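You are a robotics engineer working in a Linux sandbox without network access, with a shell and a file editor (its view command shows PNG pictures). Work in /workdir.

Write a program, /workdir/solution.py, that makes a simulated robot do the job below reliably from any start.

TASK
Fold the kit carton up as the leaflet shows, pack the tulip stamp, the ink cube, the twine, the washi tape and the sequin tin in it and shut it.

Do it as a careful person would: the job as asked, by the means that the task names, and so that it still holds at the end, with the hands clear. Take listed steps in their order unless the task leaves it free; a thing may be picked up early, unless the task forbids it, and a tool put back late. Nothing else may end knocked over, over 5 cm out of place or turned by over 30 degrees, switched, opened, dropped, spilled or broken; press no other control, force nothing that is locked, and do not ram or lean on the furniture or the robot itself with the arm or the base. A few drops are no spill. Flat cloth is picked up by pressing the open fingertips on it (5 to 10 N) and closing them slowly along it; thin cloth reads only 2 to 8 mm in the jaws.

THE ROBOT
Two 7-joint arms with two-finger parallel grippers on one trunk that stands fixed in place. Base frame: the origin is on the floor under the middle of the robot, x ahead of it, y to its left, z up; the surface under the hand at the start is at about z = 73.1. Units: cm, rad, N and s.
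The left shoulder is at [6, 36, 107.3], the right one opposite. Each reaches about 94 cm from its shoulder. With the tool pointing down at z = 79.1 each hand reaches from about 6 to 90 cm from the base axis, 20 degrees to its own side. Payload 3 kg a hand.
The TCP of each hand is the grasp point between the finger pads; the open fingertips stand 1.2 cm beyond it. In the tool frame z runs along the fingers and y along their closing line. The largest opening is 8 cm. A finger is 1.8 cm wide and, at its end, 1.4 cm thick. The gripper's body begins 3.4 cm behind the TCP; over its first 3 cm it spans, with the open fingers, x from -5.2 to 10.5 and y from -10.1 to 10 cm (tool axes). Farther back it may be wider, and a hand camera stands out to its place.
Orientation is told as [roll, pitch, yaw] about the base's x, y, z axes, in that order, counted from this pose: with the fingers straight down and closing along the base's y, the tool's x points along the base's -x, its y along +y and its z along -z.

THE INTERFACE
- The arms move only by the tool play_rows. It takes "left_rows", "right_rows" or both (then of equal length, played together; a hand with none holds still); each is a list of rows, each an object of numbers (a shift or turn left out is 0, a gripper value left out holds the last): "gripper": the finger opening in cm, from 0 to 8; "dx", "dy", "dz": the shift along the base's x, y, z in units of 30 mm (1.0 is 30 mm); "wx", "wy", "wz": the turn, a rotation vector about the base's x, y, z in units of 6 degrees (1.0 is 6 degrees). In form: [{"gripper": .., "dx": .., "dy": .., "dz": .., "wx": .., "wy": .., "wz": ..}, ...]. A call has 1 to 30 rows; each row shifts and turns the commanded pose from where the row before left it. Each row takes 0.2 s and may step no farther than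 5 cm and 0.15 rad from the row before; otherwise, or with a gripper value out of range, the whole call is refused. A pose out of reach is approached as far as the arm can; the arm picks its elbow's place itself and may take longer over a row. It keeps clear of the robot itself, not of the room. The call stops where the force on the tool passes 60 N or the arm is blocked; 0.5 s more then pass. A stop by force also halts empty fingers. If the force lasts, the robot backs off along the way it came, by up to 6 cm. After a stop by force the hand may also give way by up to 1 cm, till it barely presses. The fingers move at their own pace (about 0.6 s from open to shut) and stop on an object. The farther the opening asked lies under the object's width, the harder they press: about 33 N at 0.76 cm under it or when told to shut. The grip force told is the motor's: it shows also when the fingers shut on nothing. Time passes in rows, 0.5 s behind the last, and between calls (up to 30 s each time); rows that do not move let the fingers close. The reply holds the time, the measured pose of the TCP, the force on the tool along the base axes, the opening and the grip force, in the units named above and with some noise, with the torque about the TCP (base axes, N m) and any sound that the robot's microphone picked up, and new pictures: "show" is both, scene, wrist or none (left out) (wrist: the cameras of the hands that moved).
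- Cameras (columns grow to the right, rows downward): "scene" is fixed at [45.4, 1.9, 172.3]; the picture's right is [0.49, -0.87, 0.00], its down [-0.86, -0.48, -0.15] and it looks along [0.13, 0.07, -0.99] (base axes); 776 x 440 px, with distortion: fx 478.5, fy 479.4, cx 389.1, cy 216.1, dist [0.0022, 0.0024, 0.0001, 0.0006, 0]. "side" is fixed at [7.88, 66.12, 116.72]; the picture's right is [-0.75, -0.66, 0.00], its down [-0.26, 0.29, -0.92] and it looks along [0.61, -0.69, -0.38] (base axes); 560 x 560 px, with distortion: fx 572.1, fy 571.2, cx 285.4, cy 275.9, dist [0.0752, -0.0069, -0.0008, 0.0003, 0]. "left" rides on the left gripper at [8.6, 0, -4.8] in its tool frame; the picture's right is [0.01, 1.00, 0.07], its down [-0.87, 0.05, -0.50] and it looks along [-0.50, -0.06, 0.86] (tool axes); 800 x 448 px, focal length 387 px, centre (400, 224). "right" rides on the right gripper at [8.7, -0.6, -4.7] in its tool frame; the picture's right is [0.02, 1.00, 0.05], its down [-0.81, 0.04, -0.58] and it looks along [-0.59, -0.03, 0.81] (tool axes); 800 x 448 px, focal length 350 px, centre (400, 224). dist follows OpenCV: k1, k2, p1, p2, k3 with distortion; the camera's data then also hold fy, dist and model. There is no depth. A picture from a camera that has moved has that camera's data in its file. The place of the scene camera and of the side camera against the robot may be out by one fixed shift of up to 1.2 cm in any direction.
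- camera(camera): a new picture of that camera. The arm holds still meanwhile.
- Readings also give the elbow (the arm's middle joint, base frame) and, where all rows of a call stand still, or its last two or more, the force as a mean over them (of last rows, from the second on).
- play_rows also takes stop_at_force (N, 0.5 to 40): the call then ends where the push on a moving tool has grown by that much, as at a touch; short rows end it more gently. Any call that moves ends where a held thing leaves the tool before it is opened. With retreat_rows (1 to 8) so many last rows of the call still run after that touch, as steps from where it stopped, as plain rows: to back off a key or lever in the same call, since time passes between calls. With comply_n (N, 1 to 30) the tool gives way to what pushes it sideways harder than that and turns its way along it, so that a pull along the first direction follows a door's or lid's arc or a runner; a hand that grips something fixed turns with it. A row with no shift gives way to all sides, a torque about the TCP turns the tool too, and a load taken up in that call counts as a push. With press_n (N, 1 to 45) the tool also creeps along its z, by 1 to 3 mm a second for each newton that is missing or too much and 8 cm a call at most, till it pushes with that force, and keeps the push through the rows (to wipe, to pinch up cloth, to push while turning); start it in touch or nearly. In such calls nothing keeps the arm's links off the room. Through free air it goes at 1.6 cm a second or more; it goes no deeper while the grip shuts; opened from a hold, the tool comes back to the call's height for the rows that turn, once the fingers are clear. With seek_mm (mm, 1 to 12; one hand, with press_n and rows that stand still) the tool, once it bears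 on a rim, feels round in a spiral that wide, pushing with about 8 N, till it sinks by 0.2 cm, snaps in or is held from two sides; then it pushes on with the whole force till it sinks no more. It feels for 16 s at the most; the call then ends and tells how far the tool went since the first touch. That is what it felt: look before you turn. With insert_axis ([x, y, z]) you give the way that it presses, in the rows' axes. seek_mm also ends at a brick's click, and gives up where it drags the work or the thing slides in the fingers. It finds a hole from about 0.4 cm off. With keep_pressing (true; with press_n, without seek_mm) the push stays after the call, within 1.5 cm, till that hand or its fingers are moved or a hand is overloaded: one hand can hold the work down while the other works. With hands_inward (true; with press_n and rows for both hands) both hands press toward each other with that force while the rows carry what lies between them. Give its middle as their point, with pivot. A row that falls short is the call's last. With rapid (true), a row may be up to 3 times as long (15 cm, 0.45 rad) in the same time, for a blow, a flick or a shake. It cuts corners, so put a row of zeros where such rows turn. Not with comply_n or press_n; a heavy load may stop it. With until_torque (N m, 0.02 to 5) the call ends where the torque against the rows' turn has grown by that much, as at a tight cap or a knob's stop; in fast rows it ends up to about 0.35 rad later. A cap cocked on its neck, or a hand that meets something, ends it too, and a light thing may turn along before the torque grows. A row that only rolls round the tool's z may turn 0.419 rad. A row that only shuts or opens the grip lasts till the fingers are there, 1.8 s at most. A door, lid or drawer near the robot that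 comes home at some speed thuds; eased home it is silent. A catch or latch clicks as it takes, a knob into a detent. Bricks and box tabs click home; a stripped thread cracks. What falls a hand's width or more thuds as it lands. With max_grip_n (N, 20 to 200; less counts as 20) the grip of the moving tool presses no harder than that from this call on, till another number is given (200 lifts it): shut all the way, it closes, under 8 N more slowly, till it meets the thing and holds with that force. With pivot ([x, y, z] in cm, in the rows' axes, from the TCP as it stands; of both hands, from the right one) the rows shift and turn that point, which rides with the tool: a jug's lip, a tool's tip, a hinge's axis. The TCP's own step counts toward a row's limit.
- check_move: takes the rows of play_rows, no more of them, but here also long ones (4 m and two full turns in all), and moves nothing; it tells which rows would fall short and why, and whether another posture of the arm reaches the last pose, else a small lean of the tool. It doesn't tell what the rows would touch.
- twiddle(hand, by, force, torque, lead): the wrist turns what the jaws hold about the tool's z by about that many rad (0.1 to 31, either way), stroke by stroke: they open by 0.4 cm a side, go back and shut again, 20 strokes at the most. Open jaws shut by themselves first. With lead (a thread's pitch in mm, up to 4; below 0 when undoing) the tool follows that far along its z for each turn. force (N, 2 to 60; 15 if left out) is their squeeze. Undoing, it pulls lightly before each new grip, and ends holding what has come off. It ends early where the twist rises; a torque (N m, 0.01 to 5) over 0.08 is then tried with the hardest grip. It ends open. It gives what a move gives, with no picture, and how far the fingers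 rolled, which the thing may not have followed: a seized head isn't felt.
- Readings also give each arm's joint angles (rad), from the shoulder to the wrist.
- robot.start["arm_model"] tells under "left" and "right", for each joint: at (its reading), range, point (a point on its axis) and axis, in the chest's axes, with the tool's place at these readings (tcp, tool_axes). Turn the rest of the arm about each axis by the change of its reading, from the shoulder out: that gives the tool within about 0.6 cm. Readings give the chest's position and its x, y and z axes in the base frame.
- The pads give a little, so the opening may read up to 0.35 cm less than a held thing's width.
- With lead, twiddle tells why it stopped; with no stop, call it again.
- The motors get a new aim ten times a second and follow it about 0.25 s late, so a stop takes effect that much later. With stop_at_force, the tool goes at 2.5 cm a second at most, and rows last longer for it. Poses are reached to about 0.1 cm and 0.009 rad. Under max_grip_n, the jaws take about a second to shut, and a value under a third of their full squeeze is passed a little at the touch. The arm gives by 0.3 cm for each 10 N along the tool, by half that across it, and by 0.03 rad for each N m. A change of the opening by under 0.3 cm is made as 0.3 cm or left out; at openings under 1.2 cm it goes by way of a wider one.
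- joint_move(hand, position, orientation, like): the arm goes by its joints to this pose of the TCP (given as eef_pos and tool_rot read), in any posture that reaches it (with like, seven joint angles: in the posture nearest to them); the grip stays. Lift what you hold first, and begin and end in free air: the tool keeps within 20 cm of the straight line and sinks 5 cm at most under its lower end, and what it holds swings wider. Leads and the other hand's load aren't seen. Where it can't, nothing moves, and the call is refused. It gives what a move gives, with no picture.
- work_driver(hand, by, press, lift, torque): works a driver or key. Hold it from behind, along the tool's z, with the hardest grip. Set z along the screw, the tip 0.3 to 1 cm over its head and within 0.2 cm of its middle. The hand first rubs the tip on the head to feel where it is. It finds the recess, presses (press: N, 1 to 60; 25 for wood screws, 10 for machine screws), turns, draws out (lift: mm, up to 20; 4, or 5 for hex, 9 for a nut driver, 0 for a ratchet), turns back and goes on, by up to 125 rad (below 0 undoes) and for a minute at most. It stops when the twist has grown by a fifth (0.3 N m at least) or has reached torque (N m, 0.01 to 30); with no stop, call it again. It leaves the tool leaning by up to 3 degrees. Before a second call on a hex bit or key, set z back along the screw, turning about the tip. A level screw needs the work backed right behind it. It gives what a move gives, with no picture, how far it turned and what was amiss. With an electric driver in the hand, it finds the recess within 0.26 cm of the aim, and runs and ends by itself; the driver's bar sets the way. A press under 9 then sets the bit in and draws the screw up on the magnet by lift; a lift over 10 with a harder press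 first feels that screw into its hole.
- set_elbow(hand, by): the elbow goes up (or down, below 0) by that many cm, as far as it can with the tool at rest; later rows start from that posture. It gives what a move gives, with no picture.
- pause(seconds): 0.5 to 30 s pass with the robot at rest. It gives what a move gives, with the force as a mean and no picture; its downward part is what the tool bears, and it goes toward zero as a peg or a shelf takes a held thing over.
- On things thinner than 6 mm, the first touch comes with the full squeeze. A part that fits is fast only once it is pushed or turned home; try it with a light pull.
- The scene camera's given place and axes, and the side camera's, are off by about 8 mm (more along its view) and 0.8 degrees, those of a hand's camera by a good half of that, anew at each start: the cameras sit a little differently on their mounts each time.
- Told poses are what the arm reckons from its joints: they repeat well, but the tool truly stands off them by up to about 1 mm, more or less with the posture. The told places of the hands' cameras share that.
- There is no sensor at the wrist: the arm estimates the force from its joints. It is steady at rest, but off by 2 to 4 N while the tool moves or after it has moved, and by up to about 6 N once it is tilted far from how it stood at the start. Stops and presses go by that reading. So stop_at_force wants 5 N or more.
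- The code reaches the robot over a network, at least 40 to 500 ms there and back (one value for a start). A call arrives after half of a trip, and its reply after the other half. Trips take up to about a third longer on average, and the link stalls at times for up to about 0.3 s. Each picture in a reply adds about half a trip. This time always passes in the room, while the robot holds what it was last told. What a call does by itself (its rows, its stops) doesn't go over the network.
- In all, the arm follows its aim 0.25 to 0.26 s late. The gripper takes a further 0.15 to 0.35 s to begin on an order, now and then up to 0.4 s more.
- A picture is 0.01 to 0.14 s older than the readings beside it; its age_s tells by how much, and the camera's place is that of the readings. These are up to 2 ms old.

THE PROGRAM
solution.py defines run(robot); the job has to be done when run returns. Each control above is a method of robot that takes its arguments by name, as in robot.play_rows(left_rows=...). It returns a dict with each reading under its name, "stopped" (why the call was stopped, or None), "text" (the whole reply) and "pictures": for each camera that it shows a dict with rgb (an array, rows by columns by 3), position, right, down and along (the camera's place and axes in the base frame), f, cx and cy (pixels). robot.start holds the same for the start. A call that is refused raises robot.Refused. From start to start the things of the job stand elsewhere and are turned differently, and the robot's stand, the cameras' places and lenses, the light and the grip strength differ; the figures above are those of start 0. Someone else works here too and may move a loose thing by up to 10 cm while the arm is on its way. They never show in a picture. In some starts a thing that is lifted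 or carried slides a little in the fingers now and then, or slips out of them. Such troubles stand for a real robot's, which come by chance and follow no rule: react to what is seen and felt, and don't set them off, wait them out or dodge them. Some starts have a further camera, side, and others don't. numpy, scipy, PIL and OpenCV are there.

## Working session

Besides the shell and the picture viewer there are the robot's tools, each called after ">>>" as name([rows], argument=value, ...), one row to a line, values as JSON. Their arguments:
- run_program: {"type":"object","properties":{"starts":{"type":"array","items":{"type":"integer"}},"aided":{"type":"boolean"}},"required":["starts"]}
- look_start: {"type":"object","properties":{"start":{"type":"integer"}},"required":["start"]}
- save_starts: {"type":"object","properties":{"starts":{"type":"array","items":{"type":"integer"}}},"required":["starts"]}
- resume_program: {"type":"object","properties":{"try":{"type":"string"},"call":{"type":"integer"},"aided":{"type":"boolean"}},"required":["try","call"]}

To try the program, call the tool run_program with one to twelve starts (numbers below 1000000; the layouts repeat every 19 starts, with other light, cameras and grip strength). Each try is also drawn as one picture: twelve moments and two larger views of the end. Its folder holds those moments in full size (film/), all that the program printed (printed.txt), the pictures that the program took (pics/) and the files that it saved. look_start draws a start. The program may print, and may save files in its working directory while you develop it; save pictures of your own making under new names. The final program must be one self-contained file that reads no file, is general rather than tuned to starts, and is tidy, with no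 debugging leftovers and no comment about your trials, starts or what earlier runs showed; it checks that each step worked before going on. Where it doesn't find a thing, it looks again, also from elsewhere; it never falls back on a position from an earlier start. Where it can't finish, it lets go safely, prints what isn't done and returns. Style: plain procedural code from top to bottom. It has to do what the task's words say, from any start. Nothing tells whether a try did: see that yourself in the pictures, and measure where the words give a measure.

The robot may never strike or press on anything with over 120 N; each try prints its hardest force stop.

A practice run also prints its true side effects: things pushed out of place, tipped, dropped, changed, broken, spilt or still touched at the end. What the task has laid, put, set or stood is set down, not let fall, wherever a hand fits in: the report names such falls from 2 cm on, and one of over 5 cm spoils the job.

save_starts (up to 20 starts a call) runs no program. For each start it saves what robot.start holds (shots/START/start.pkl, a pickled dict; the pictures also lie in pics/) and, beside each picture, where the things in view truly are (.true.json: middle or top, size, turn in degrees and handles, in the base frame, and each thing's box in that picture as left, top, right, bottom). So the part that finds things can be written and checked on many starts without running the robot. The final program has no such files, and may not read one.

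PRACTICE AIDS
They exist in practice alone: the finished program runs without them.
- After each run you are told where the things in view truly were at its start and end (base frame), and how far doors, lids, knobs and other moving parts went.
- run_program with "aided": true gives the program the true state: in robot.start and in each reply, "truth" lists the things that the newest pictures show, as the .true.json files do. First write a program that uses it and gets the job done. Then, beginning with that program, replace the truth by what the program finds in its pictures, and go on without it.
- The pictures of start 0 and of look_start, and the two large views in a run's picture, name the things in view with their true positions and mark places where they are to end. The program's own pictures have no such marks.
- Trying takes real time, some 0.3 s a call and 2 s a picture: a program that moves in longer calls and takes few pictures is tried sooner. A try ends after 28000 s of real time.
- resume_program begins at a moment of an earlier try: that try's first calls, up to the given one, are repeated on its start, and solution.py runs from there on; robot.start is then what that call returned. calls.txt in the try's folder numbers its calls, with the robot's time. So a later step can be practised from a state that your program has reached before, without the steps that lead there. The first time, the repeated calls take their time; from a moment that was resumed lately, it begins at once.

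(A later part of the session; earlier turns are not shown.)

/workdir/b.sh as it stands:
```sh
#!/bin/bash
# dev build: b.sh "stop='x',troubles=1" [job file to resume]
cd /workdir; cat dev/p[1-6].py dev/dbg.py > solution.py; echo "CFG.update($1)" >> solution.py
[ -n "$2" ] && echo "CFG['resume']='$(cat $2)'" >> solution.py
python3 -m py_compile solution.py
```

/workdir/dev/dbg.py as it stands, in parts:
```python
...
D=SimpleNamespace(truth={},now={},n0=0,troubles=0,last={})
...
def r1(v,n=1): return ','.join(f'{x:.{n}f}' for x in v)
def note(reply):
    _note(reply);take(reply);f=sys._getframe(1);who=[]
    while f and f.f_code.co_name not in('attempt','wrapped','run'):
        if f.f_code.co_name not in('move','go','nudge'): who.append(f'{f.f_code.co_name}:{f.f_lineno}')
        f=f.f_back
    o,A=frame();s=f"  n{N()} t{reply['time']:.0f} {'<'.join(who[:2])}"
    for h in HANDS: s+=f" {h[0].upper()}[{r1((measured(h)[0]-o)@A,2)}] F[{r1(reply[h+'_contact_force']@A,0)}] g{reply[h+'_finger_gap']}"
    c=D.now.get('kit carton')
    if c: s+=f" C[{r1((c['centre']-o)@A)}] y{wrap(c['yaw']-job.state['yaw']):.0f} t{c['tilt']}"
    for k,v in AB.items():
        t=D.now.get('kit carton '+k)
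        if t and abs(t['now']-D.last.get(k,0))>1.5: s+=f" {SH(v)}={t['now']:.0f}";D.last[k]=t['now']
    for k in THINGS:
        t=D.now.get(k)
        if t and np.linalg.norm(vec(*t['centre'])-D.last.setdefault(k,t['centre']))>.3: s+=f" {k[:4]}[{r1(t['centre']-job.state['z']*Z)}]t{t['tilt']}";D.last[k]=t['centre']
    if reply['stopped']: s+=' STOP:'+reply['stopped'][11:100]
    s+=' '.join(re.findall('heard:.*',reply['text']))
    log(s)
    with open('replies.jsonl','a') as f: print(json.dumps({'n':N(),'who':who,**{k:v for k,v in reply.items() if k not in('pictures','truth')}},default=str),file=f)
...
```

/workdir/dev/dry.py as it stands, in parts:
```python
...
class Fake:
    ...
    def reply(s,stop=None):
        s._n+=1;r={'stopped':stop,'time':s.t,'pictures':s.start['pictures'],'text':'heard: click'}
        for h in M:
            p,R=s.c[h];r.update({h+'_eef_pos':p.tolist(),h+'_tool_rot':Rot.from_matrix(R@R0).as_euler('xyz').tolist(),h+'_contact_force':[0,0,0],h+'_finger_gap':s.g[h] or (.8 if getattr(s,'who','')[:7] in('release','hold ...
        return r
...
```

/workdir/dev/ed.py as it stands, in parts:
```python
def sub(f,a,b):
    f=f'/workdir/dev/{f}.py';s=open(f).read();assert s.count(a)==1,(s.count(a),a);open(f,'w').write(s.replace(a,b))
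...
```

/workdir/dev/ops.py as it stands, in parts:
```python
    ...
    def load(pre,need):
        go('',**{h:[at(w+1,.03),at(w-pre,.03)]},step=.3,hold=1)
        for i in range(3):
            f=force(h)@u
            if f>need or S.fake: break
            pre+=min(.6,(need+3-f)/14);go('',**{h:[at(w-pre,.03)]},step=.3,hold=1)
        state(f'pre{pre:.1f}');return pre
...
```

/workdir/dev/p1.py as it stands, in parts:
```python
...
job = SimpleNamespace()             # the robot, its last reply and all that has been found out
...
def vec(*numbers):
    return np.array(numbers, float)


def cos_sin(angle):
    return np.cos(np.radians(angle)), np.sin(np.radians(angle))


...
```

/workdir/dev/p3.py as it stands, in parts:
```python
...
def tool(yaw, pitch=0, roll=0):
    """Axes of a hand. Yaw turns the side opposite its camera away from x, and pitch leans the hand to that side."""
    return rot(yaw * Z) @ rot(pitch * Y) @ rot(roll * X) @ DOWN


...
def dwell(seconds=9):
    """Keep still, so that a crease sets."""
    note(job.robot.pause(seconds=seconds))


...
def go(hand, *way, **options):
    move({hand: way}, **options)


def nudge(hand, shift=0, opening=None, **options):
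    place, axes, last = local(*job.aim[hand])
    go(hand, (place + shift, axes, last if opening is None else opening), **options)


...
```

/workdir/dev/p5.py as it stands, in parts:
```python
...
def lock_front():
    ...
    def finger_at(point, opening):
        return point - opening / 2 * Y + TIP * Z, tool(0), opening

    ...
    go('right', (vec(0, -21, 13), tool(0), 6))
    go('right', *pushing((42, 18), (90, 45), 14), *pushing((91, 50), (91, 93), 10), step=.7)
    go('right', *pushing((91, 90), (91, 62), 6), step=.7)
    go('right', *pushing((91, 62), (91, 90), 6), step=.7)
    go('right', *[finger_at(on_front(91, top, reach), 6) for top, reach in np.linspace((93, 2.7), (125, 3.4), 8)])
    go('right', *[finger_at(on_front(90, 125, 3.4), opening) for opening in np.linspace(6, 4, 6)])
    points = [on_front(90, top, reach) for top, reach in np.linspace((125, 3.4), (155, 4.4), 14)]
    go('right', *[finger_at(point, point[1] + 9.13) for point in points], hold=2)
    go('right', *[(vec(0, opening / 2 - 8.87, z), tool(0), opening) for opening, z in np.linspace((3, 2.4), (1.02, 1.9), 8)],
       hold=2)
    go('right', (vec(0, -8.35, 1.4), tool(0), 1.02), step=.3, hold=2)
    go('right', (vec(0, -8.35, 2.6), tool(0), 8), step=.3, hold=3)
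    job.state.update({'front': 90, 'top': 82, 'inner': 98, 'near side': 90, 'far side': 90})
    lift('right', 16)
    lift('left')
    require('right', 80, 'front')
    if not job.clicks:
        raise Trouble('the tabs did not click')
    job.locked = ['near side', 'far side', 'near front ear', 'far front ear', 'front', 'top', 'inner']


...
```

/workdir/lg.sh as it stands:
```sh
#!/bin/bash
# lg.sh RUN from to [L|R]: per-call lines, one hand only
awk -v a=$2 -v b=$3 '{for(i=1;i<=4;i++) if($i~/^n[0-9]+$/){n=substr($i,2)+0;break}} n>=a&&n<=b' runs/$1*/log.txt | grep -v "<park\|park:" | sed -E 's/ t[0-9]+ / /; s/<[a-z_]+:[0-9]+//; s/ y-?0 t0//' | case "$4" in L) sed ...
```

```bash
cd /workdir && for s in 58 59; do grep -E "STEP [56]" runs/053_start$s/log.txt; done; ./lg.sh 053_start58 238 275 R; echo; ./lg.sh 046_start51 225 253 R
```

```text
STEP 5 raise_front n219 t639 at 58.02,-4.45,0.17,71.94
STEP 6 lock_front n250 t727 at 58.08,-4.43,0.31,71.94
STEP 6 lock_front n278 t800 at 58.28,-4.42,0.32,71.94
STEP 6 lock_front n306 t874 at 58.29,-4.38,0.09,71.94
STEP 5 raise_front n233 t734 at 51.77,-7.20,359.78,72.93
STEP 6 lock_front n265 t828 at 51.52,-7.22,360.20,72.93
STEP 6 lock_front n293 t904 at 51.86,-7.26,360.05,72.93
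STEP 6 lock_front n317 t974 at 51.84,-7.19,360.04,72.93
  n238 raise_front:1043 R[-0.03,-21.63,3.21] F[0,-0,1] g0.0 C[-0.0,0.0,0.2]
  n239 raise_front:1044 R[-0.00,-13.35,9.38] F[1,-4,-1] g0.0 C[-0.0,0.0,0.3] fro=48 top=37 inn=9
  n240 raise_front:1044 R[0.01,-7.39,9.28] F[0,-5,-1] g0.0 C[-0.0,0.0,0.2] nfe=97 ffe=95 fro=91 top=36
  n241 dwell:406 R[0.01,-7.39,9.28] F[1,-5,-1] g0.0 C[-0.0,0.0,0.2]
  n242 raise_front:1048 R[-0.07,-18.37,13.24] F[1,0,-0] g0.0 C[-0.0,0.0,0.2] fro=52 top=21 inn=3
  n243 raise_front:1049 R[0.01,-17.97,16.09] F[1,-0,-0] g6.02 C[-0.0,0.0,0.2]
  n244 lift:461 R[0.05,-17.97,16.05] F[-1,-0,-1] g6.02 C[-0.4,0.1,0.3] nfe=92 ffe=87
look n246 require seen188 err[-0.02,-0.03] y0.3 fro=52
  n247 lift:461 R[0.38,-18.04,16.06] F[-0,-1,-0] g6.02 C[0.0,0.0,0.3]
  n249 lift:461 R[0.35,-18.08,22.06] F[-0,1,-0] g6.02 C[0.0,0.0,0.3]
STEP 6 lock_front n250 at 58.08,-4.43,0.31,71.94
  n251 travel:484 R[-18.36,-47.35,34.13] F[-1,0,-1] g8.01 C[0.0,0.0,0.3]
  n252 travel:484 R[0.03,-17.86,16.00] F[1,0,-1] g5.98 C[0.0,0.0,0.3]
look n254 lock_front seen219 err[-0.09,-0.03] y0.5
  n255 hold_down:877 R[0.03,-17.87,16.02] F[2,-0,-1] g5.98 C[0.1,0.0,0.3] y-1 t0
  n256 hold_down:878 R[-0.02,-17.87,16.08] F[1,-0,-1] g5.98 C[0.5,-0.1,0.3] y-1 t0
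look n258 lock_front seen234 err[-0.08,-0.07] y0.5
  n259 lock_front:1068 R[0.00,-20.90,13.09] F[-1,1,1] g5.98 C[0.1,0.1,0.3] y-1 t0
  n260 lock_front:1069 R[0.07,-10.90,10.46] F[2,-2,-0] g5.98 C[0.1,0.1,0.3] y-1 t0 ffe=91 fro=89 top=28 inn=5
  n261 lock_front:1069 R[0.21,-8.34,6.82] F[-2,-5,9] g5.92 C[0.2,0.1,0.2] y-1 t0 nfe=108 ffe=106 fro=92 top=59 inn=32
  n262 lock_front:1070 R[0.06,-8.84,8.96] F[1,-0,-2] g5.98 C[0.2,0.1,0.2] y-1 t0 nfe=93 ffe=93 top=44 inn=20
  n263 lock_front:1071 R[0.09,-8.21,6.82] F[1,0,6] g5.98 C[0.2,0.1,0.2] y-1 t0 nfe=98 ffe=98 top=64 inn=27
  n264 lock_front:1072 R[0.19,-8.01,4.91] F[1,-2,5] g5.98 C[0.2,0.2,0.2] nfe=94 ffe=94 top=71 inn=52
  n265 lock_front:1073 R[0.18,-7.03,4.84] F[2,-2,2] g3.95 C[0.2,0.1,0.2] nfe=92 ffe=92 fro=89 top=77 inn=48
  n266 lock_front:1075 R[0.15,-7.44,2.79] F[-1,0,5] g3.25 C[0.2,0.1,0.2] nfe=90 ffe=90 top=97 inn=54
  n267 lock_front:1076 R[0.17,-8.16,2.60] F[-2,0,13] g1.23 C[0.2,0.2,0.2] top=69 inn=106
  n268 lock_front:1078 R[0.22,-8.16,2.55] F[-5,-2,20] g1.23 C[0.3,0.2,0.2]
  n269 lock_front:1079 R[0.10,-8.25,2.72] F[0,-0,-2] g8.01 C[0.3,0.2,0.3] ffe=87 fro=56 top=53 inn=60
  n270 lift:461 R[0.11,-8.23,16.20] F[1,-1,-1] g8.01 C[0.3,0.2,0.3]
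  n271 lift:461 R[0.17,-8.19,16.12] F[0,-1,-2] g8.01 C[-0.2,0.2,0.3] y-1 t0 fro=53
look n273 require seen116 err[0.08,-0.02] y0.3 ns=92 fs=91 !top=82/53 !inn=98/59
TROUBLE n273 the front stands at only 54 degrees
  n274 lift:461 R[0.34,-8.34,16.12] F[1,-1,-2] g8.01 C[-0.1,0.0,0.3] ns=90 fs=88
  n275 lift:461 R[0.35,-8.34,16.12] F[0,0,-2] g8.01 C[-0.1,0.0,0.3]

look n225 require seen172 err[-0.22,0.03] y-0.3
  n226 lift:461 R[0.40,-18.02,15.89] F[1,1,2] g5.97 C[0.2,-0.0,0.2]
  n228 lift:461 R[0.36,-18.00,21.96] F[2,0,3] g5.97 C[0.2,-0.0,0.2]
STEP 6 lock_front n229 at 55.58,-5.56,358.67,73.24
  n230 travel:484 R[-14.59,-46.82,32.72] F[1,2,2] g7.98 C[0.2,-0.0,0.2]
  n231 travel:484 R[-0.09,-18.05,15.95] F[2,-3,2] g5.97 C[0.2,-0.0,0.2]
look n233 lock_front seen209 err[-0.09,0.05] y-0.4
  n234 hold_down:861 R[-0.20,-18.06,15.95] F[2,-2,2] g5.97 C[0.1,-0.0,0.2]
  n235 hold_down:862 R[-0.24,-18.09,16.00] F[2,-1,2] g5.97 C[0.4,-0.1,0.2]
look n237 lock_front seen206 err[-0.08,0.06] y-0.4
  n238 lock_front:1052 R[-0.14,-21.06,13.03] F[2,2,3] g5.97 C[0.1,-0.1,0.2]
  n239 lock_front:1053 R[-0.13,-11.09,10.39] F[2,-3,4] g5.97 C[0.1,-0.1,0.2] ffe=91 fro=89 top=25 inn=7
  n240 lock_front:1053 R[-0.08,-8.48,6.75] F[-1,-5,11] g5.93 C[0.1,-0.1,0.2] nfe=102 ffe=100 fro=91 top=65 inn=28
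  n241 lock_front:1054 R[-0.09,-8.98,8.84] F[-1,-1,2] g5.97 C[0.1,-0.1,0.2] nfe=92 ffe=92 top=48 inn=17
  n242 lock_front:1055 R[-0.06,-8.36,6.71] F[1,-0,7] g6.0 C[0.1,-0.1,0.2] nfe=96 ffe=96 top=70 inn=23
  n243 lock_front:1056 R[0.02,-8.19,4.71] F[2,-1,8] g5.97 C[0.1,-0.1,0.2] nfe=93 ffe=93 top=90 inn=34
  n244 lock_front:1057 R[0.01,-7.17,4.67] F[4,0,5] g3.99 C[0.1,-0.1,0.2] nfe=90 ffe=90 top=95 inn=29
  n245 lock_front:1059 R[-0.02,-7.51,2.70] F[1,2,8] g3.12 C[0.1,-0.1,0.2] y-1 t0 top=98 inn=54
  n246 lock_front:1060 R[0.13,-8.45,2.36] F[2,1,3] g1.33 C[0.3,-0.1,0.2] fro=89 top=86 inn=93 STOP:row 10 (right hand): the held thing left the tool; the commanded pose is now the measuredhe
  n247 lock_front:1060 R[0.02,-8.38,2.12] F[2,-2,6] g1.06 C[0.3,-0.1,0.2]
  n248 lock_front:1062 R[0.00,-8.34,2.08] F[-1,-3,17] g1.1 C[0.3,-0.1,0.2]
  n249 lock_front:1063 R[-0.02,-8.36,2.74] F[1,-0,3] g8.02 C[0.3,-0.1,0.2]
  n250 lift:461 R[-0.05,-8.32,16.14] F[2,2,2] g8.02 C[0.3,-0.1,0.2]
  n251 lift:461 R[0.00,-8.30,16.08] F[0,1,2] g8.02 C[-0.0,0.1,0.2]
look n253 require seen117 err[-0.07,-0.16] y-0.3 fs=89/81 top=82/87 inn=98/93
```

```bash
cd /workdir && ./lg.sh 053_start59 274 288 R; echo; ./lg.sh 053_start60 240 254 R; echo; ./lg.sh 053_start54 342 353 R; echo;  ./lg.sh 046_start57 252 267 R; grep -h "left the tool" runs/046_start5[17]/replies.jsonl | python3 -c "
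import sys,json
for l in sys.stdin:
    r=json.loads(l); print(r['n'], [x for x in r['text'].split('\n') if 'heard' in x])"
```

```text
  n274 lock_front:1068 R[-0.16,-21.16,13.04] F[0,1,0] g6.01 C[0.3,-0.0,0.2]
  n275 lock_front:1069 R[-0.10,-11.17,10.44] F[-0,-1,1] g6.01 C[0.3,-0.0,0.2] fro=85 top=32 inn=7
  n276 lock_front:1069 R[-0.07,-8.45,6.67] F[-1,-2,5] g5.98 C[0.3,-0.0,0.2] nfe=93 ffe=93 fro=91 top=71 inn=22
  n277 lock_front:1070 R[-0.09,-9.09,8.94] F[-1,-0,-0] g5.99 C[0.3,-0.0,0.2] nfe=92 ffe=90 top=50 inn=12
  n278 lock_front:1071 R[-0.06,-8.42,6.83] F[-0,2,4] g6.01 C[0.3,-0.0,0.2] top=71 inn=18
  n279 lock_front:1072 R[0.01,-8.18,4.78] F[-1,2,4] g6.01 C[0.3,-0.0,0.2] top=93 inn=28
  n280 lock_front:1073 R[-0.04,-7.27,4.82] F[-1,0,4] g4.04 C[0.3,-0.0,0.2] ns=90 top=97 inn=25
  n281 lock_front:1075 R[-0.06,-7.57,2.75] F[-2,3,2] g3.09 C[0.3,-0.0,0.2] nfe=90 inn=55
  n282 lock_front:1076 R[-0.05,-7.90,2.67] F[-6,12,11] g1.96 C[0.3,-0.0,0.2] top=86 inn=78
  n283 lock_front:1078 R[-0.05,-7.94,2.67] F[-9,9,27] g1.87 C[0.3,-0.0,0.2] top=82 inn=83
  n284 lock_front:1079 R[-0.08,-8.41,2.75] F[-0,2,-0] g8.0 C[0.3,-0.0,0.2] fro=83 top=70 inn=56
  n285 lift:461 R[-0.03,-8.48,16.20] F[-1,1,0] g8.0 C[0.3,-0.0,0.2] top=57 inn=44
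  n286 lift:461 R[-0.05,-8.49,16.07] F[-1,1,0] g8.0 C[0.3,-0.0,0.2] fro=52
look n288 require seen111 err[-0.04,-0.06] y0.1 !top=82/57 !inn=98/44
TROUBLE n288 the front stands at only 54 degrees

  n240 lock_front:1068 R[0.16,-21.04,13.13] F[-1,-2,-0] g5.98 C[-0.1,0.0,0.2]
  n241 lock_front:1069 R[0.17,-11.04,10.44] F[-0,-2,0] g5.96 C[-0.1,0.0,0.2] fro=87 top=30 inn=6
  n242 lock_front:1069 R[0.26,-8.47,6.88] F[-4,-6,10] g5.94 C[-0.1,0.0,0.2] nfe=98 ffe=102 fro=91 top=48 inn=46
  n243 lock_front:1070 R[0.18,-8.96,8.94] F[-1,-1,1] g5.96 C[-0.1,0.0,0.2] nfe=94 ffe=93 top=36 inn=29
  n244 lock_front:1071 R[0.18,-8.35,6.90] F[-2,-1,6] g5.96 C[-0.1,0.0,0.2] nfe=97 ffe=98 top=53 inn=40
  n245 lock_front:1072 R[0.25,-8.02,4.91] F[-0,2,6] g5.96 C[-0.1,0.0,0.2] nfe=94 ffe=94 top=48 inn=77
  n246 lock_front:1073 R[0.22,-7.15,4.84] F[1,1,3] g3.99 C[-0.1,0.0,0.2] nfe=90 ffe=90 fro=88
  n247 lock_front:1075 R[0.13,-7.51,2.75] F[-0,2,4] g3.21 C[-0.1,0.0,0.2] top=52 inn=102
  n248 lock_front:1076 R[0.18,-8.24,2.37] F[-1,2,9] g1.13 C[-0.1,0.0,0.2] fro=90 top=56 inn=121
  n249 lock_front:1078 R[0.19,-8.25,2.36] F[-6,0,18] g1.13 C[-0.1,0.0,0.2]
  n250 lock_front:1079 R[0.18,-8.34,2.74] F[-0,-1,-1] g7.99 C[-0.1,0.0,0.2] fro=63 top=33 inn=77
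  n251 lift:461 R[0.16,-8.37,16.19] F[0,0,-0] g7.99 C[-0.1,0.0,0.2] top=30 inn=67
  n252 lift:461 R[0.21,-8.32,16.14] F[-0,1,0] g7.99 C[-0.1,0.0,0.2] fro=52
look n254 require seen105 err[-0.09,-0.10] y-0.2 !top=83/30 !inn=98/67
TROUBLE n254 the front stands at only 48 degrees

  n342 lock_front:1068 R[-0.12,-21.20,13.05] F[-1,-1,-2] g6.01 C[-0.1,0.1,0.2]
  n343 lock_front:1069 R[-0.13,-11.21,10.37] F[0,-1,1] g5.98 C[-0.1,0.1,0.2] fro=80 top=39 inn=7
  n344 lock_front:1069 R[-0.15,-8.50,6.58] F[1,-1,4] g6.01 C[-0.1,0.1,0.2] ffe=94 fro=87 top=82 inn=13
  n345 lock_front:1070 R[-0.14,-9.16,8.88] F[-1,-1,-2] g5.98 C[-0.1,0.1,0.2] ffe=90 top=60 inn=6
  n346 lock_front:1071 R[-0.14,-8.49,6.80] F[2,-1,3] g6.01 C[-0.1,0.1,0.2] top=82 inn=10
  n347 lock_front:1072 R[-0.12,-8.34,4.88] F[1,-3,8] g5.96 C[-0.1,0.1,0.2] nfe=93 ffe=93 fro=91 top=98 inn=25
  n348 lock_front:1073 R[-0.12,-7.35,4.84] F[-1,-4,4] g3.97 C[-0.1,0.1,0.2]
  n349 lock_front:1075 R[-0.14,-7.68,2.69] F[1,-0,4] g3.13 C[-0.1,0.1,0.2] nfe=91 ffe=91 inn=57
  n350 lock_front:1076 R[-0.17,-7.83,2.47] F[-0,13,7] g1.93 C[-0.1,0.1,0.2] nfe=90 fro=89 top=83 inn=83
  n351 lock_front:1078 R[-0.18,-7.85,2.47] F[-8,9,20] g1.89 C[-0.1,0.1,0.2]
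  n352 lock_front:1079 R[-0.18,-8.45,2.07] F[-1,-2,4] g5.75 C[-0.1,0.1,0.2] STOP:row 2 (right hand): the force on the tool passed its limit at 60 N (the readings are from
TROUBLE n352 stopped in row 2 (right hand): the force on the tool passed its limit at 60 N (the readings are from after the stop); the commanded pose is now the me
  n353 lift:461 R[-0.16,-8.43,2.06] F[-2,-2,5] g3.55 C[-0.1,0.1,0.2] ns=90 fs=90

  n252 lock_front:1052 R[0.13,-21.07,13.07] F[1,-1,-1] g6.01 C[0.2,0.1,0.2]
  n253 lock_front:1053 R[0.09,-11.14,10.47] F[2,-1,1] g5.98 C[0.2,0.1,0.2] fro=87 top=28 inn=6
  n254 lock_front:1053 R[0.12,-8.44,6.80] F[-0,-2,8] g5.98 C[0.2,0.1,0.2] nfe=103 ffe=103 fro=91 top=58 inn=33
  n255 lock_front:1054 R[0.14,-9.07,8.95] F[1,-1,-2] g5.98 C[0.2,0.1,0.2] nfe=93 ffe=93 top=41 inn=21
  n256 lock_front:1055 R[0.10,-8.40,6.92] F[2,0,4] g6.01 C[0.2,0.1,0.2] nfe=97 ffe=97 top=60 inn=29
  n257 lock_front:1056 R[0.21,-8.13,4.88] F[3,1,6] g6.01 C[0.3,0.1,0.2] nfe=94 ffe=94 top=73 inn=52
  n258 lock_front:1057 R[0.18,-7.21,4.79] F[4,-2,2] g4.0 C[0.3,0.1,0.2] ns=88 nfe=92 ffe=92 fro=89 top=79 inn=48
  n259 lock_front:1059 R[0.17,-7.62,2.72] F[4,2,3] g3.07 C[0.3,0.1,0.2] nfe=90 ffe=90 top=97 inn=59
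  n260 lock_front:1060 R[0.18,-8.33,2.34] F[0,0,1] g1.36 C[0.3,-0.0,0.2] top=81 inn=98 STOP:row 10 (right hand): the held thing left the tool; the commanded pose is now the measuredheard: cl
  n261 lock_front:1060 R[0.11,-8.32,2.10] F[3,-1,4] g1.05 C[0.3,-0.0,0.2]
  n262 lock_front:1062 R[0.11,-8.30,2.09] F[-0,-4,16] g1.08 C[0.3,-0.0,0.2]
  n263 lock_front:1063 R[0.01,-8.33,2.63] F[1,-0,0] g7.97 C[0.3,-0.0,0.2]
  n264 lift:461 R[0.07,-8.34,16.01] F[2,1,1] g7.97 C[0.3,-0.0,0.2]
  n265 lift:461 R[0.11,-8.32,15.99] F[2,0,2] g7.97 C[-0.1,-0.1,0.2]
look n267 require seen123 err[-0.12,-0.06] y-0.0 ns=83/88 fs=88/82 ffe=94/90
246 ['heard: click, click']
260 ['heard: click, click']
```

```bash
cd /workdir && grep -n "def " dev/ops.py | head -50; awk '/^def tuck/,/^def [a-z_]*\(.*\):$/{print}' dev/ops.py | head -80; python3 - <<'F'
import json
r=json.load(open('shots/0/pics/000_scene.true.json')) if __import__('os').path.exists('shots/0/pics/000_scene.true.json') else None
import glob
print(glob.glob('shots/0/*')[:10], glob.glob('shots/0/pics/*')[:10])
F
```

```text
2:def cs(a): return np.cos(rad(a)),np.sin(rad(a))
3:def lean(u,d): return Rot.from_rotvec(rad(d)*np.cross(Z,u)).as_matrix()
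4:def force(h): return S.F.T@S.r[h+'_contact_force']
5:def corner(R,u):
8:def press(h,p,R,g=8,depth=1.2):
12:def lift(h,dz=11):
15:def dwell(t=9): take(S.robot.pause(seconds=t))
16:def bite(h,k,c,u,w,R,top=45,first=24):
21:    def load(pre,need):
35:def overfold(h,k,c,u,w,R,a0,a1,t=9,more=-10):
37:    def at(s,z):
39:    def P(a):
49:def ear(h,sx,sy,e1=152,t=9):
51:    def P(e,out=0,dz=0):
63:def sides():
70:def ears():
81:def chain(f,t,r):
85:def front():
90:    def face(p,l=2): Q=lean(-Y,l)@R;return (p-Q@V(0,1.4,1.18),Q,0)
91:    def inner(p,g): return (p-Y*g/2+1.18*Z,R,g)
92:    def P(f,t=42):
102:def front2():
104:    def inner(p,g): return (p-Y*g/2+1.18*Z,R,g)
112:    def P(t,r,out=.1): return inner(chain(90,t,r),chain(90,t,r)[1]+8.83+out)
122:def shift(dy):
128:def lidparts(wa=166,fa=168):
145:def lidpt(b,a,s,d=0,x=0):
148:def top(HR):
152:def back():
163:def push(b,a,l,s=14,d=0):
166:def shut():
179:def tuck():
181:    def T(y,z,rho=11,g=g):
183:    def F(a,f,d=2.2):
def tuck():
['shots/0/start.pkl', 'shots/0/pics'] ['shots/0/pics/000_scene.png', 'shots/0/pics/000_left.json', 'shots/0/pics/000_left.png', 'shots/0/pics/000_side.true.json', 'shots/0/pics/000_scene.json', 'shots/0/pics/000_scene.true.json', 'shots/0/pics/000_right.true.json', 'shots/0/pics/000_right.png', 'shots/0/pics/000_left.true.json', 'shots/0/pics/000_side.json']
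```

```bash
cd /workdir && sed -n 102,121p dev/ops.py; cat dev/ed.py; ls runs/053_start58/*.b64; python3 - <<'F'
import json
r=json.load(open('shots/0/pics/000_scene.true.json'))
for t in (r if isinstance(r,list) else r.get('things',r)):
    if 'inner' in str(t.get('name')) or 'top' in str(t.get('name')) or t.get('name')=='kit carton' or 'flap' in t.get('name'): print(t)
F
```

```text
def front2():
    S.show=['right'];R=tool(0,0);h='right';S.work=[h]
    def inner(p,g): return (p-Y*g/2+1.18*Z,R,g)
    S.ang.update(fw=90,wt=80,iw=10)
    go('again',right=[inner(chain(f,t,4.)-1.4*Y,6) for f,t in np.linspace((42,18),(90,45),14)],step=.7,hold=1)
    go('level',right=[inner(chain(91,t,4.)-1.4*Y,6) for t in np.linspace(50,93,10)],step=.7,hold=1)
    go('ease',right=[inner(chain(91,t,4.)-1.4*Y,6) for t in np.linspace(90,62,6)],step=.7,hold=1)
    go('level',right=[inner(chain(91,t,4.)-1.4*Y,6) for t in np.linspace(62,90,6)],step=.7,hold=1)
    S.ang.update(wt=90,iw=30)
    go('down',right=[inner(chain(91,t,r),6) for t,r in np.linspace((93,2.7),(125,3.4),8)],hold=1)
    def P(t,r,out=.1): return inner(chain(90,t,r),chain(90,t,r)[1]+8.83+out)
    go('catch',right=[inner(chain(90,125,3.4),g) for g in np.linspace(6,4,6)],hold=1)
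    S.ang.update(iw=60)
    go('tuck',right=[P(t,r,.3) for t,r in np.linspace((125,3.4),(155,4.4),14)],hold=2)
    go('tuck2',right=[(V(0,-8.87+g/2,z),R,g) for g,z in np.linspace((3,2.4),(1.02,1.9),8)],hold=2)
    go('seat',right=[(V(0,-8.35,1.4),R)],step=.3,hold=2)
    go('open',right=[(V(0,-8.35,2.6),R,8)],step=.3,hold=3)
    go('off',right=[(V(0,-8.35,13),R,8),(V(0,-15,13),R,8)]);S.work=[]
    lift('left');cam('side');S.ang.update(Ls=90,Rs=90,Lfe=90,Rfe=90,iw=90)

def sub(f,a,b):
    f=f'/workdir/dev/{f}.py';s=open(f).read();assert s.count(a)==1,(s.count(a),a);open(f,'w').write(s.replace(a,b))
def fn(f,name,text):
    f=f'/workdir/dev/{f}.py';s=open(f).read();a=s.index(f'\ndef {name}(')+1;b=s.find('\n\n\n',a);b=len(s)-1 if b<0 else b;open(f,'w').write(s[:a]+text.strip('\n')+s[b:])
runs/053_start58/job00_4.b64
runs/053_start58/job01_42.b64
runs/053_start58/job02_91.b64
runs/053_start58/job03_161.b64
runs/053_start58/job04_190.b64
runs/053_start58/job05_219.b64
runs/053_start58/job06_250.b64
runs/053_start58/job06_278.b64
runs/053_start58/job06_306.b64
{'name': 'kit carton', 'centre': [57.8, 1.0, 73.3], 'size': [16.3, 17.3, 0.3], 'yaw': -15.0, 'tilt': 0, 'foot_top_z': [73.1, 73.4], 'box': [369, 180, 482, 293]}
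{'name': 'kit carton inner wall', 'centre': [53.5, -15.4, 73.3], 'handles': [[53.0, -17.0, 73.3]], 'moves': 'turns', 'axis': [-0.97, 0.25, 0.0], 'pivot': [54.1, -12.9, 73.3], 'now': 0.0, 'shut_open': [90.0, 0.0], 'box': [451, 255, 512, 327]}
{'name': 'kit carton wall top', 'centre': [54.2, -12.6, 73.3], 'moves': 'turns', 'axis': [-0.97, 0.25, 0.0], 'pivot': [54.3, -12.3, 73.3], 'now': 0.0, 'shut_open': [90.0, 0.0], 'box': [449, 253, 502, 310]}
{'name': 'kit carton lid flap', 'centre': [65.9, 32.2, 73.3], 'handles': [[66.3, 33.5, 73.3]], 'moves': 'turns', 'axis': [0.97, -0.25, 0.0], 'pivot': [65.4, 30.1, 73.3], 'now': -0.0, 'shut_open': [90.0, 0.0], 'box': [291, 106, 348, 162]}
```

```bash
cd /workdir/dev && python3 - <<'F'
from ed import *
sub('p5',"""    go('right', *[(vec(0, opening / 2 - 8.87, z), tool(0), opening) for opening, z in np.linspace((3, 2.4), (1.02, 1.9), 8)],
       hold=2)
    go('right', (vec(0, -8.35, 1.4), tool(0), 1.02), step=.3, hold=2)
    go('right', (vec(0, -8.35, 2.6), tool(0), 8), step=.3, hold=3)
""","""    go('right', *[finger_at(vec(0, opening - 8.87, z), opening) for opening, z in np.linspace((3, 1.4), (1, 1.85), 7)], hold=3)
    for _ in range(2):
        go('right', finger_at(vec(0, -7.87, 1.7), 1.4), hold=3)
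        go('right', finger_at(vec(0, -7.87, .7), 1.4), step=.2, hold=2)
        go('right', finger_at(vec(0, -7.87, 0), 1.4), step=.2, hold=2)
        go('right', finger_at(vec(0, -7.87, 1), 1.4), finger_at(vec(0, -7.87, 1), 1), step=.3, hold=3)
    nudge('right', opening=5, hold=3)
""")
F
cd .. && ./b.sh "stop='raise_back',troubles=1" runs/053_start60/job06_*231*.b64 2>&1; ls runs/053_start{54,59,60}/job06*
```

```text
runs/053_start54/job06_333.b64
runs/053_start54/job06_358.b64
runs/053_start54/job06_381.b64
runs/053_start59/job06_265.b64
runs/053_start59/job06_293.b64
runs/053_start59/job06_317.b64
runs/053_start60/job06_231.b64
runs/053_start60/job06_259.b64
runs/053_start60/job06_282.b64
```

>>> resume_program(try="053_start60", call=230, aided=true)

```text
start 60: the program ran to its end; ended at 686 s after 30 calls; force stops 0; side effects: none; picture: runs/054_start60/film.png
truly, at the start (base frame, cm): kit carton middle [52.2, 5.3, 72.6], turned 34.0 degrees; tulip stamp middle [75.9, -4.9, 73.4], turned -139.0 degrees; kit carton inside top [52.1, 5.5, 72.7], turned 34.0 degrees; ink cube middle [72.2, -26.0, 73.4], turned -66.0 degrees; twine middle [65.0, -19.2, 73.4], turned -146.0 degrees; washi tape middle [75.8, 11.5, 73.4], turned 99.0 degrees; sequin tin middle [77.9, 19.6, 73.3], turned 152.0 degrees; kit carton inner wall middle [61.6, -8.8, 72.6], turned to 0.0 degrees (shut 90.0, open 0.0); kit carton left front ear middle [49.5, -10.0, 72.6], turned to 0.0 degrees (shut 90.0, open 0.0); kit carton wall top middle [60.0, -6.5, 72.6], turned to 0.0 degrees (shut 90.0, open 0.0); kit carton front wall middle [58.4, -4.0, 72.6], turned to 0.0 degrees (shut 90.0, open 0.0); model window wall middle [63.6, -42.4, 78.6], turned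 -10.0 degrees; kit carton left side middle [43.3, -0.6, 72.6], turned to -0.0 degrees (shut 90.0, open 0.0); kit carton right front ear middle [67.4, 1.8, 72.6], turned to -0.0 degrees (shut 90.0, open 0.0); model tulip middle [52.9, -45.8, 75.9], turned -100.0 degrees; kit carton right back ear middle [55.0, 20.5, 72.6], turned to -0.0 degrees (shut 90.0, open 0.0)
truly, at the end (base frame, cm): kit carton middle [53.5, 6.2, 72.6], turned 3.0 degrees; tulip stamp middle [74.5, 4.4, 73.4], turned -139.0 degrees; kit carton inside top [53.5, 6.4, 72.7], turned 3.0 degrees; ink cube middle [72.2, -26.0, 73.4], turned -66.0 degrees; twine middle [64.4, -26.6, 73.4], turned 139.0 degrees; washi tape middle [75.8, 11.5, 73.4], turned 99.0 degrees; sequin tin middle [77.9, 19.6, 73.3], turned 152.0 degrees; kit carton inner wall middle [54.0, -3.2, 78.2], turned to 69.2 degrees (shut 90.0, open 0.0); kit carton wall top middle [54.1, -5.6, 77.0], turned to 37.3 degrees (shut 90.0, open 0.0); kit carton lid middle [52.3, 28.1, 72.6], turned to 0.2 degrees (shut 90.0, open 0.0); kit carton front wall middle [54.0, -4.0, 74.6], turned to 52.2 degrees (shut 90.0, open 0.0); kit carton right front ear middle [59.2, -1.9, 75.2], turned to 88.0 degrees (shut 90.0, open 0.0); kit carton left front ear middle [48.7, -2.5, 75.2], turned to 88.2 degrees (shut 90.0, open 0.0); kit carton back wall middle [52.9, 17.4, 72.6], turned to -0.3 degrees (shut 90.0, open 0.0); kit carton left back ear middle [47.7, 14.3, 75.2], turned to 89.1 degrees (shut 90.0, open 0.0); kit carton left lid wing middle [42.7, 27.9, 72.6], turned to 0.1 degrees (shut 90.0, open 0.0)
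truly, parts that move: kit carton inner wall turns from 90 (shut) to 0 (open) degrees: 0 at the start, 0 to 120.7 on the way, 69.2 at the end; kit carton left front ear turns from 90 (shut) to 0 (open) degrees: 0 at the start, -49.1 to 151.6 on the way, 88.2 at the end; kit carton wall top turns from 90 (shut) to 0 (open) degrees: 0 at the start, 0 to 69.2 on the way, 37.3 at the end; kit carton front wall turns from 90 (shut) to 0 (open) degrees: 0 at the start, 0 to 91.3 on the way, 52.2 at the end; kit carton left side turns from 90 (shut) to 0 (open) degrees: -0 at the start, -0 to 152 on the way, 81.9 at the end; kit carton right front ear turns from 90 (shut) to 0 (open) degrees: -0 at the start, -60.5 to 148.4 on the way, 88 at the end; kit carton right back ear turns from 90 (shut) to 0 (open) degrees: -0 at the start, -61.4 to 152.8 on the way, 90.5 at the end; kit carton lid flap turns from 90 (shut) to 0 (open) degrees: -0 at the start, -0 to -0 on the way, 0 at the end
lock_front: the front stands at only 49 degrees
```

```bash
cd /workdir && ./lg.sh 054_start60 246 262 R
```

```text
  n246 lock_front:1073 R[0.21,-7.19,4.81] F[1,1,2] g3.99 C[-0.1,0.0,0.2] nfe=89 ffe=89 fro=88 top=51
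  n247 lock_front:1075 R[0.14,-7.58,2.75] F[1,1,4] g3.22 C[-0.1,0.0,0.2] inn=102
  n248 lock_front:1076 R[0.14,-8.23,3.18] F[3,4,-0] g1.04 C[0.0,0.0,0.6] y0 t2 fro=90 top=57 inn=121
  n249 lock_front:1078 R[0.12,-8.43,3.10] F[1,4,1] g1.47 C[0.0,0.0,0.5] y0 t1
  n250 lock_front:1079 R[0.12,-8.46,2.37] F[-2,3,7] g1.46 C[0.0,0.0,0.2]
  n251 lock_front:1080 R[0.14,-8.39,2.25] F[-7,0,20] g1.44 C[0.0,0.0,0.2] top=69 inn=108
  n252 lock_front:1081 R[0.16,-8.40,2.35] F[1,3,0] g0.94 C[-0.0,-0.1,0.2] top=66 inn=114
  n253 lock_front:1078 R[0.15,-8.54,3.05] F[1,5,-1] g1.47 C[-0.0,-0.1,0.6] y0 t2 top=63 inn=116 lid=2
  n254 lock_front:1079 R[0.17,-8.60,2.31] F[-3,1,7] g1.46 C[-0.0,-0.1,0.2] lid=0
  n255 lock_front:1080 R[0.21,-8.54,2.25] F[-6,-0,19] g1.44 C[-0.0,-0.1,0.2] top=69 inn=110
  n256 lock_front:1081 R[0.20,-8.43,2.34] F[1,2,1] g0.94 C[-0.0,-0.1,0.2] top=66 inn=114
  n257 lock_front:1082 R[0.14,-8.42,2.42] F[1,-1,3] g4.96 C[-0.0,-0.1,0.2] fro=88 top=55 inn=99
  n258 lift:461 R[0.15,-8.47,16.10] F[-0,-1,2] g4.94 C[-0.0,-0.1,0.2] top=37 inn=69
  n259 lift:461 R[0.19,-8.46,16.09] F[-1,0,2] g4.94 C[-0.0,-0.1,0.2] fro=52
look n261 require seen100 err[-0.11,-0.05] y-0.4 !top=83/37 !inn=98/69
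TROUBLE n261 the front stands at only 49 degrees
```

```bash
cd /workdir/dev && python3 - <<'F'
from ed import *
sub('p5',"""    for _ in range(2):
        go('right', finger_at(vec(0, -7.87, 1.7), 1.4), hold=3)
        go('right', finger_at(vec(0, -7.87, .7), 1.4), step=.2, hold=2)
        go('right', finger_at(vec(0, -7.87, 0), 1.4), step=.2, hold=2)
        go('right', finger_at(vec(0, -7.87, 1), 1.4), finger_at(vec(0, -7.87, 1), 1), step=.3, hold=3)
""","""    go('right', finger_at(vec(0, -7.87, 1.6), 1.4), hold=3)
    for depth in (0, -.5, -.9, -1.2):
        go('right', finger_at(vec(0, -7.87, depth), 1.4), step=.2, hold=3)
        if job.clicks:
            break
        dwell(5)
    go('right', finger_at(vec(0, -7.87, 1.2), 1.4), step=.3, hold=2)
""")
sub('dbg',"""    if reply['stopped']: s+=""","""    if 'lock_front' in s and all('kit carton '+k in D.now for k in('front wall','wall top','inner wall')):
        a=np.cumsum([D.now['kit carton '+k]['now'] for k in('front wall','wall top','inner wall')]);s+=f" tab[{r1(vec(-8.68,.15)+sum(l*vec(*cos_sin(b))*(-1,1) for l,b in zip((5.1,.66,5.16),a)),2)}]"
    if reply['stopped']: s+=""")
F
cd .. && ./b.sh "stop='raise_back',troubles=1" runs/053_start60/job06_231.b64
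```

```text
(no output)
```

>>> resume_program(try="053_start60", call=230, aided=true)

```text
start 60: the program ran to its end; ended at 705 s after 32 calls; force stops 0; side effects: none; picture: runs/055_start60/film.png
truly, at the start (base frame, cm): kit carton middle [52.2, 5.3, 72.6], turned 34.0 degrees; tulip stamp middle [75.9, -4.9, 73.4], turned -139.0 degrees; kit carton inside top [52.1, 5.5, 72.7], turned 34.0 degrees; ink cube middle [72.2, -26.0, 73.4], turned -66.0 degrees; twine middle [65.0, -19.2, 73.4], turned -146.0 degrees; washi tape middle [75.8, 11.5, 73.4], turned 99.0 degrees; sequin tin middle [77.9, 19.6, 73.3], turned 152.0 degrees; kit carton inner wall middle [61.6, -8.8, 72.6], turned to 0.0 degrees (shut 90.0, open 0.0); kit carton left front ear middle [49.5, -10.0, 72.6], turned to 0.0 degrees (shut 90.0, open 0.0); kit carton wall top middle [60.0, -6.5, 72.6], turned to 0.0 degrees (shut 90.0, open 0.0); kit carton front wall middle [58.4, -4.0, 72.6], turned to 0.0 degrees (shut 90.0, open 0.0); model window wall middle [63.6, -42.4, 78.6], turned -10.0 degrees; kit carton left side middle [43.3, -0.6, 72.6], turned to -0.0 degrees (shut 90.0, open 0.0); kit carton right front ear middle [67.4, 1.8, 72.6], turned to -0.0 degrees (shut 90.0, open 0.0); model tulip middle [52.9, -45.8, 75.9], turned -100.0 degrees; kit carton right back ear middle [55.0, 20.5, 72.6], turned to -0.0 degrees (shut 90.0, open 0.0)
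truly, at the end (base frame, cm): kit carton middle [53.5, 6.3, 72.6], turned 3.0 degrees; tulip stamp middle [74.5, 4.4, 73.4], turned -139.0 degrees; kit carton inside top [53.5, 6.4, 72.7], turned 3.0 degrees; ink cube middle [72.2, -26.0, 73.4], turned -66.0 degrees; twine middle [64.4, -26.6, 73.4], turned 139.0 degrees; washi tape middle [75.8, 11.5, 73.4], turned 99.0 degrees; sequin tin middle [77.9, 19.6, 73.3], turned 152.0 degrees; kit carton inner wall middle [54.0, -3.1, 78.1], turned to 68.5 degrees (shut 90.0, open 0.0); kit carton wall top middle [54.1, -5.5, 77.0], turned to 40.1 degrees (shut 90.0, open 0.0); kit carton lid middle [52.3, 28.2, 72.6], turned to 0.0 degrees (shut 90.0, open 0.0); kit carton front wall middle [54.0, -4.0, 74.6], turned to 52.2 degrees (shut 90.0, open 0.0); kit carton right front ear middle [59.2, -1.9, 75.2], turned to 88.1 degrees (shut 90.0, open 0.0); kit carton left front ear middle [48.6, -2.4, 75.2], turned to 88.4 degrees (shut 90.0, open 0.0); kit carton back wall middle [52.9, 17.5, 72.6], turned to -0.1 degrees (shut 90.0, open 0.0); kit carton left back ear middle [47.7, 14.3, 75.2], turned to 89.4 degrees (shut 90.0, open 0.0); kit carton right back ear middle [58.4, 14.8, 75.2], turned to 90.8 degrees (shut 90.0, open 0.0)
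truly, parts that move: kit carton inner wall turns from 90 (shut) to 0 (open) degrees: 0 at the start, 0 to 120.8 on the way, 68.5 at the end; kit carton left front ear turns from 90 (shut) to 0 (open) degrees: 0 at the start, 0 to 97.6 on the way, 88.4 at the end; kit carton wall top turns from 90 (shut) to 0 (open) degrees: 0 at the start, 0 to 69.9 on the way, 40.1 at the end; kit carton front wall turns from 90 (shut) to 0 (open) degrees: 0 at the start, 0 to 91.3 on the way, 52.2 at the end; kit carton left side turns from 90 (shut) to 0 (open) degrees: -0 at the start, -0 to 81.9 on the way, 81.9 at the end; kit carton right front ear turns from 90 (shut) to 0 (open) degrees: -0 at the start, -0 to 101.5 on the way, 88.1 at the end; kit carton right back ear turns from 90 (shut) to 0 (open) degrees: -0 at the start, -0 to 90.8 on the way, 90.8 at the end; kit carton lid flap turns from 90 (shut) to 0 (open) degrees: 0 at the start, 0 to 0 on the way, 0 at the end
lock_front: the front stands at only 50 degrees
```

```bash
cd /workdir && ./lg.sh 055_start60 247 272 R
```

```text
  n247 lock_front:1075 R[0.17,-7.53,2.77] F[0,1,3] g3.21 C[-0.1,0.0,0.2] inn=101 tab[-5.89,1.09]
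  n248 lock_front:1076 R[0.13,-8.23,3.20] F[1,4,1] g1.05 C[-0.1,0.0,0.5] y0 t2 fro=90 top=56 inn=121 tab[-7.86,0.46]
  n249 lock_front:1077 R[0.16,-8.42,3.03] F[1,3,0] g1.48 C[0.0,0.0,0.4] y0 t1 tab[-7.82,0.46]
  n250 lock_front:1079 R[0.21,-8.40,2.25] F[-7,0,19] g1.46 C[0.0,0.0,0.2] top=70 inn=108 tab[-7.80,0.33]
  n251 dwell:406 R[0.22,-8.40,2.25] F[-7,0,19] g1.46 C[0.0,0.0,0.2] tab[-7.80,0.33]
  n252 lock_front:1079 R[0.24,-8.36,2.24] F[-11,-3,29] g1.44 C[0.0,0.0,0.2] tab[-7.80,0.32]
  n253 dwell:406 R[0.26,-8.35,2.24] F[-11,-2,29] g1.44 C[0.0,0.0,0.2] tab[-7.78,0.32]
  n254 lock_front:1079 R[0.28,-8.31,2.23] F[-11,-4,37] g1.44 C[0.0,0.0,0.2] tab[-7.77,0.32]
  n255 dwell:406 R[0.31,-8.30,2.23] F[-11,-4,37] g1.44 C[0.0,0.0,0.2] tab[-7.76,0.32]
  n256 lock_front:1079 R[0.32,-8.29,2.23] F[-14,-6,44] g1.44 C[0.0,0.0,0.2] tab[-7.75,0.32]
  n257 dwell:406 R[0.34,-8.28,2.23] F[-13,-6,44] g1.44 C[0.0,0.0,0.2] tab[-7.74,0.32]
  n258 lock_front:1083 R[0.21,-8.57,2.53] F[0,2,-0] g1.46 C[0.0,0.0,0.3] y0 t1 inn=111 tab[-8.00,0.33]
  n259 lock_front:1084 R[0.17,-8.60,2.57] F[-2,2,0] g4.98 C[0.0,0.0,0.2] fro=88 top=57 inn=100 tab[-6.13,0.94]
  n260 lift:461 R[0.17,-8.67,16.20] F[-0,2,0] g4.96 C[0.0,0.0,0.2] top=40 inn=68
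  n261 lift:461 R[0.24,-8.63,16.14] F[-1,1,0] g4.96 C[0.0,0.0,0.2] fro=52 tab[-6.91,6.54]
look n263 require seen104 err[-0.13,-0.07] y-0.3 !top=83/40 !inn=98/68
TROUBLE n263 the front stands at only 50 degrees
```

```bash
cd /workdir/dev && python3 - <<'F'
from ed import *
sub('p5',"np.linspace((3, 1.4), (1, 1.85), 7)], hold=3)","np.linspace((3, 1.2), (.9, 1.6), 7)], hold=3)")
sub('p5',"""    go('right', finger_at(vec(0, -7.87, 1.6), 1.4), hold=3)
    for depth in (0, -.5, -.9, -1.2):
        go('right', finger_at(vec(0, -7.87, depth), 1.4), step=.2, hold=3)
""","""    go('right', finger_at(vec(0, -8.35, 1.2), 1.25), hold=3)
    for depth in (.5, 0, -.5, -1):
        go('right', finger_at(vec(0, -8.35, depth), 1.25), step=.2, hold=3)
""")
F
cd .. && ./b.sh "stop='raise_back',troubles=1" runs/053_start60/job06_231.b64
```

```text
(no output)
```

>>> resume_program(try="053_start60", call=230, aided=true)

```text
start 60: the program ran to its end; ended at 698 s after 31 calls; force stops 0; side effects: none; picture: runs/056_start60/film.png
truly, at the start (base frame, cm): kit carton middle [52.2, 5.3, 72.6], turned 34.0 degrees; tulip stamp middle [75.9, -4.9, 73.4], turned -139.0 degrees; kit carton inside top [52.1, 5.5, 72.7], turned 34.0 degrees; ink cube middle [72.2, -26.0, 73.4], turned -66.0 degrees; twine middle [65.0, -19.2, 73.4], turned -146.0 degrees; washi tape middle [75.8, 11.5, 73.4], turned 99.0 degrees; sequin tin middle [77.9, 19.6, 73.3], turned 152.0 degrees; kit carton inner wall middle [61.6, -8.8, 72.6], turned to 0.0 degrees (shut 90.0, open 0.0); kit carton left front ear middle [49.5, -10.0, 72.6], turned to 0.0 degrees (shut 90.0, open 0.0); kit carton wall top middle [60.0, -6.5, 72.6], turned to 0.0 degrees (shut 90.0, open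 0.0); kit carton front wall middle [58.4, -4.0, 72.6], turned to 0.0 degrees (shut 90.0, open 0.0); model window wall middle [63.6, -42.4, 78.6], turned -10.0 degrees; kit carton left side middle [43.3, -0.6, 72.6], turned to -0.0 degrees (shut 90.0, open 0.0); kit carton right front ear middle [67.4, 1.8, 72.6], turned to -0.0 degrees (shut 90.0, open 0.0); model tulip middle [52.9, -45.8, 75.9], turned -100.0 degrees; kit carton right back ear middle [55.0, 20.5, 72.6], turned to -0.0 degrees (shut 90.0, open 0.0)
truly, at the end (base frame, cm): kit carton middle [53.5, 6.2, 72.6], turned 3.0 degrees; tulip stamp middle [74.5, 4.4, 73.4], turned -139.0 degrees; kit carton inside top [53.5, 6.4, 72.7], turned 3.0 degrees; ink cube middle [72.2, -26.0, 73.4], turned -66.0 degrees; twine middle [64.4, -26.6, 73.4], turned 139.0 degrees; washi tape middle [75.8, 11.5, 73.4], turned 99.0 degrees; sequin tin middle [77.9, 19.6, 73.3], turned 152.0 degrees; model tulip middle [52.9, -45.8, 75.9], turned -100.0 degrees; model desk top middle [50.5, -61.2, 72.9], turned -34.0 degrees; model drawer unit middle [59.6, -58.9, 75.6], turned -96.0 degrees; model window wall middle [63.6, -42.4, 78.6], turned -10.0 degrees; model clock wall middle [66.0, -48.1, 78.6], turned -10.0 degrees; kit carton lid flap middle [51.8, 38.4, 72.6], turned to 0.0 degrees (shut 90.0, open 0.0); wall rack middle [60.9, -44.3, 73.7], turned -100.0 degrees; kit carton left lid wing middle [42.7, 28.0, 72.6], turned to 0.1 degrees (shut 90.0, open 0.0); kit carton lid middle [52.3, 28.1, 72.6], turned to 0.0 degrees (shut 90.0, open 0.0)
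truly, parts that move: kit carton inner wall turns from 90 (shut) to 0 (open) degrees: 0 at the start, 0 to 120.7 on the way, 100.3 at the end; kit carton left front ear turns from 90 (shut) to 0 (open) degrees: 0 at the start, 0 to 97.9 on the way, 89.6 at the end; kit carton wall top turns from 90 (shut) to 0 (open) degrees: 0 at the start, 0 to 80.2 on the way, 78.8 at the end; kit carton front wall turns from 90 (shut) to 0 (open) degrees: 0 at the start, 0 to 91.4 on the way, 89.6 at the end; kit carton left side turns from 90 (shut) to 0 (open) degrees: -0 at the start, -0 to 88.7 on the way, 88.7 at the end; kit carton right front ear turns from 90 (shut) to 0 (open) degrees: -0 at the start, -0 to 102 on the way, 89.6 at the end; kit carton right back ear turns from 90 (shut) to 0 (open) degrees: -0 at the start, -0 to 90.8 on the way, 90.8 at the end; kit carton lid flap turns from 90 (shut) to 0 (open) degrees: 0 at the start, 0 to 0 on the way, 0 at the end
```

```bash
cd /workdir && ./lg.sh 056_start60 247 272 R
```

```text
  n247 lock_front:1075 R[0.15,-7.54,2.74] F[0,2,4] g3.21 C[0.0,0.0,0.2] top=52 inn=102 tab[-5.92,1.07]
  n248 lock_front:1076 R[0.16,-8.26,2.92] F[0,2,-0] g0.98 C[0.0,0.0,0.4] y0 t1 fro=90 top=57 inn=121 tab[-7.95,0.44]
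  n249 lock_front:1077 R[0.16,-8.62,2.59] F[1,7,-0] g1.34 C[0.0,-0.1,0.2] tab[-8.06,0.43]
  n250 lock_front:1079 R[0.19,-8.63,2.35] F[-3,5,8] g1.32 C[0.0,-0.1,0.2] top=60 tab[-8.05,0.42]
  n251 dwell:406 R[0.20,-8.63,2.34] F[-2,5,8] g1.32 C[0.0,-0.1,0.2] inn=119 tab[-8.06,0.41]
  n252 lock_front:1079 R[0.20,-8.59,2.16] F[-4,4,16] g1.27 C[0.0,-0.1,0.2] top=80 inn=100 tab[-8.04,0.21]heard: click, click
  n253 lock_front:1083 R[0.16,-8.54,2.51] F[-1,1,0] g1.3 C[0.0,-0.1,0.4] y0 t1 tab[-8.02,0.21]
  n254 lock_front:1084 R[0.20,-8.59,2.55] F[-0,0,0] g5.0 C[0.0,-0.1,0.2] tab[-7.95,0.22]
  n255 lift:461 R[0.20,-8.55,16.20] F[0,-1,1] g5.0 C[0.0,-0.1,0.2]
  n256 lift:461 R[0.23,-8.52,16.17] F[0,-1,1] g5.0 C[0.0,-0.1,0.2] tab[-7.95,0.22]
look n258 require seen107 err[-0.17,-0.12] y-0.3 fro=91 top=82 inn=98
  n259 lift:461 R[0.43,-8.35,16.17] F[1,-1,1] g5.0 C[0.2,0.1,0.2] ns=89 fs=89
  n261 lift:461 R[0.40,-8.38,22.12] F[0,1,1] g5.0 C[0.2,0.1,0.2]
STEP 7 raise_back n262 at 53.34,6.07,2.67,72.41
```

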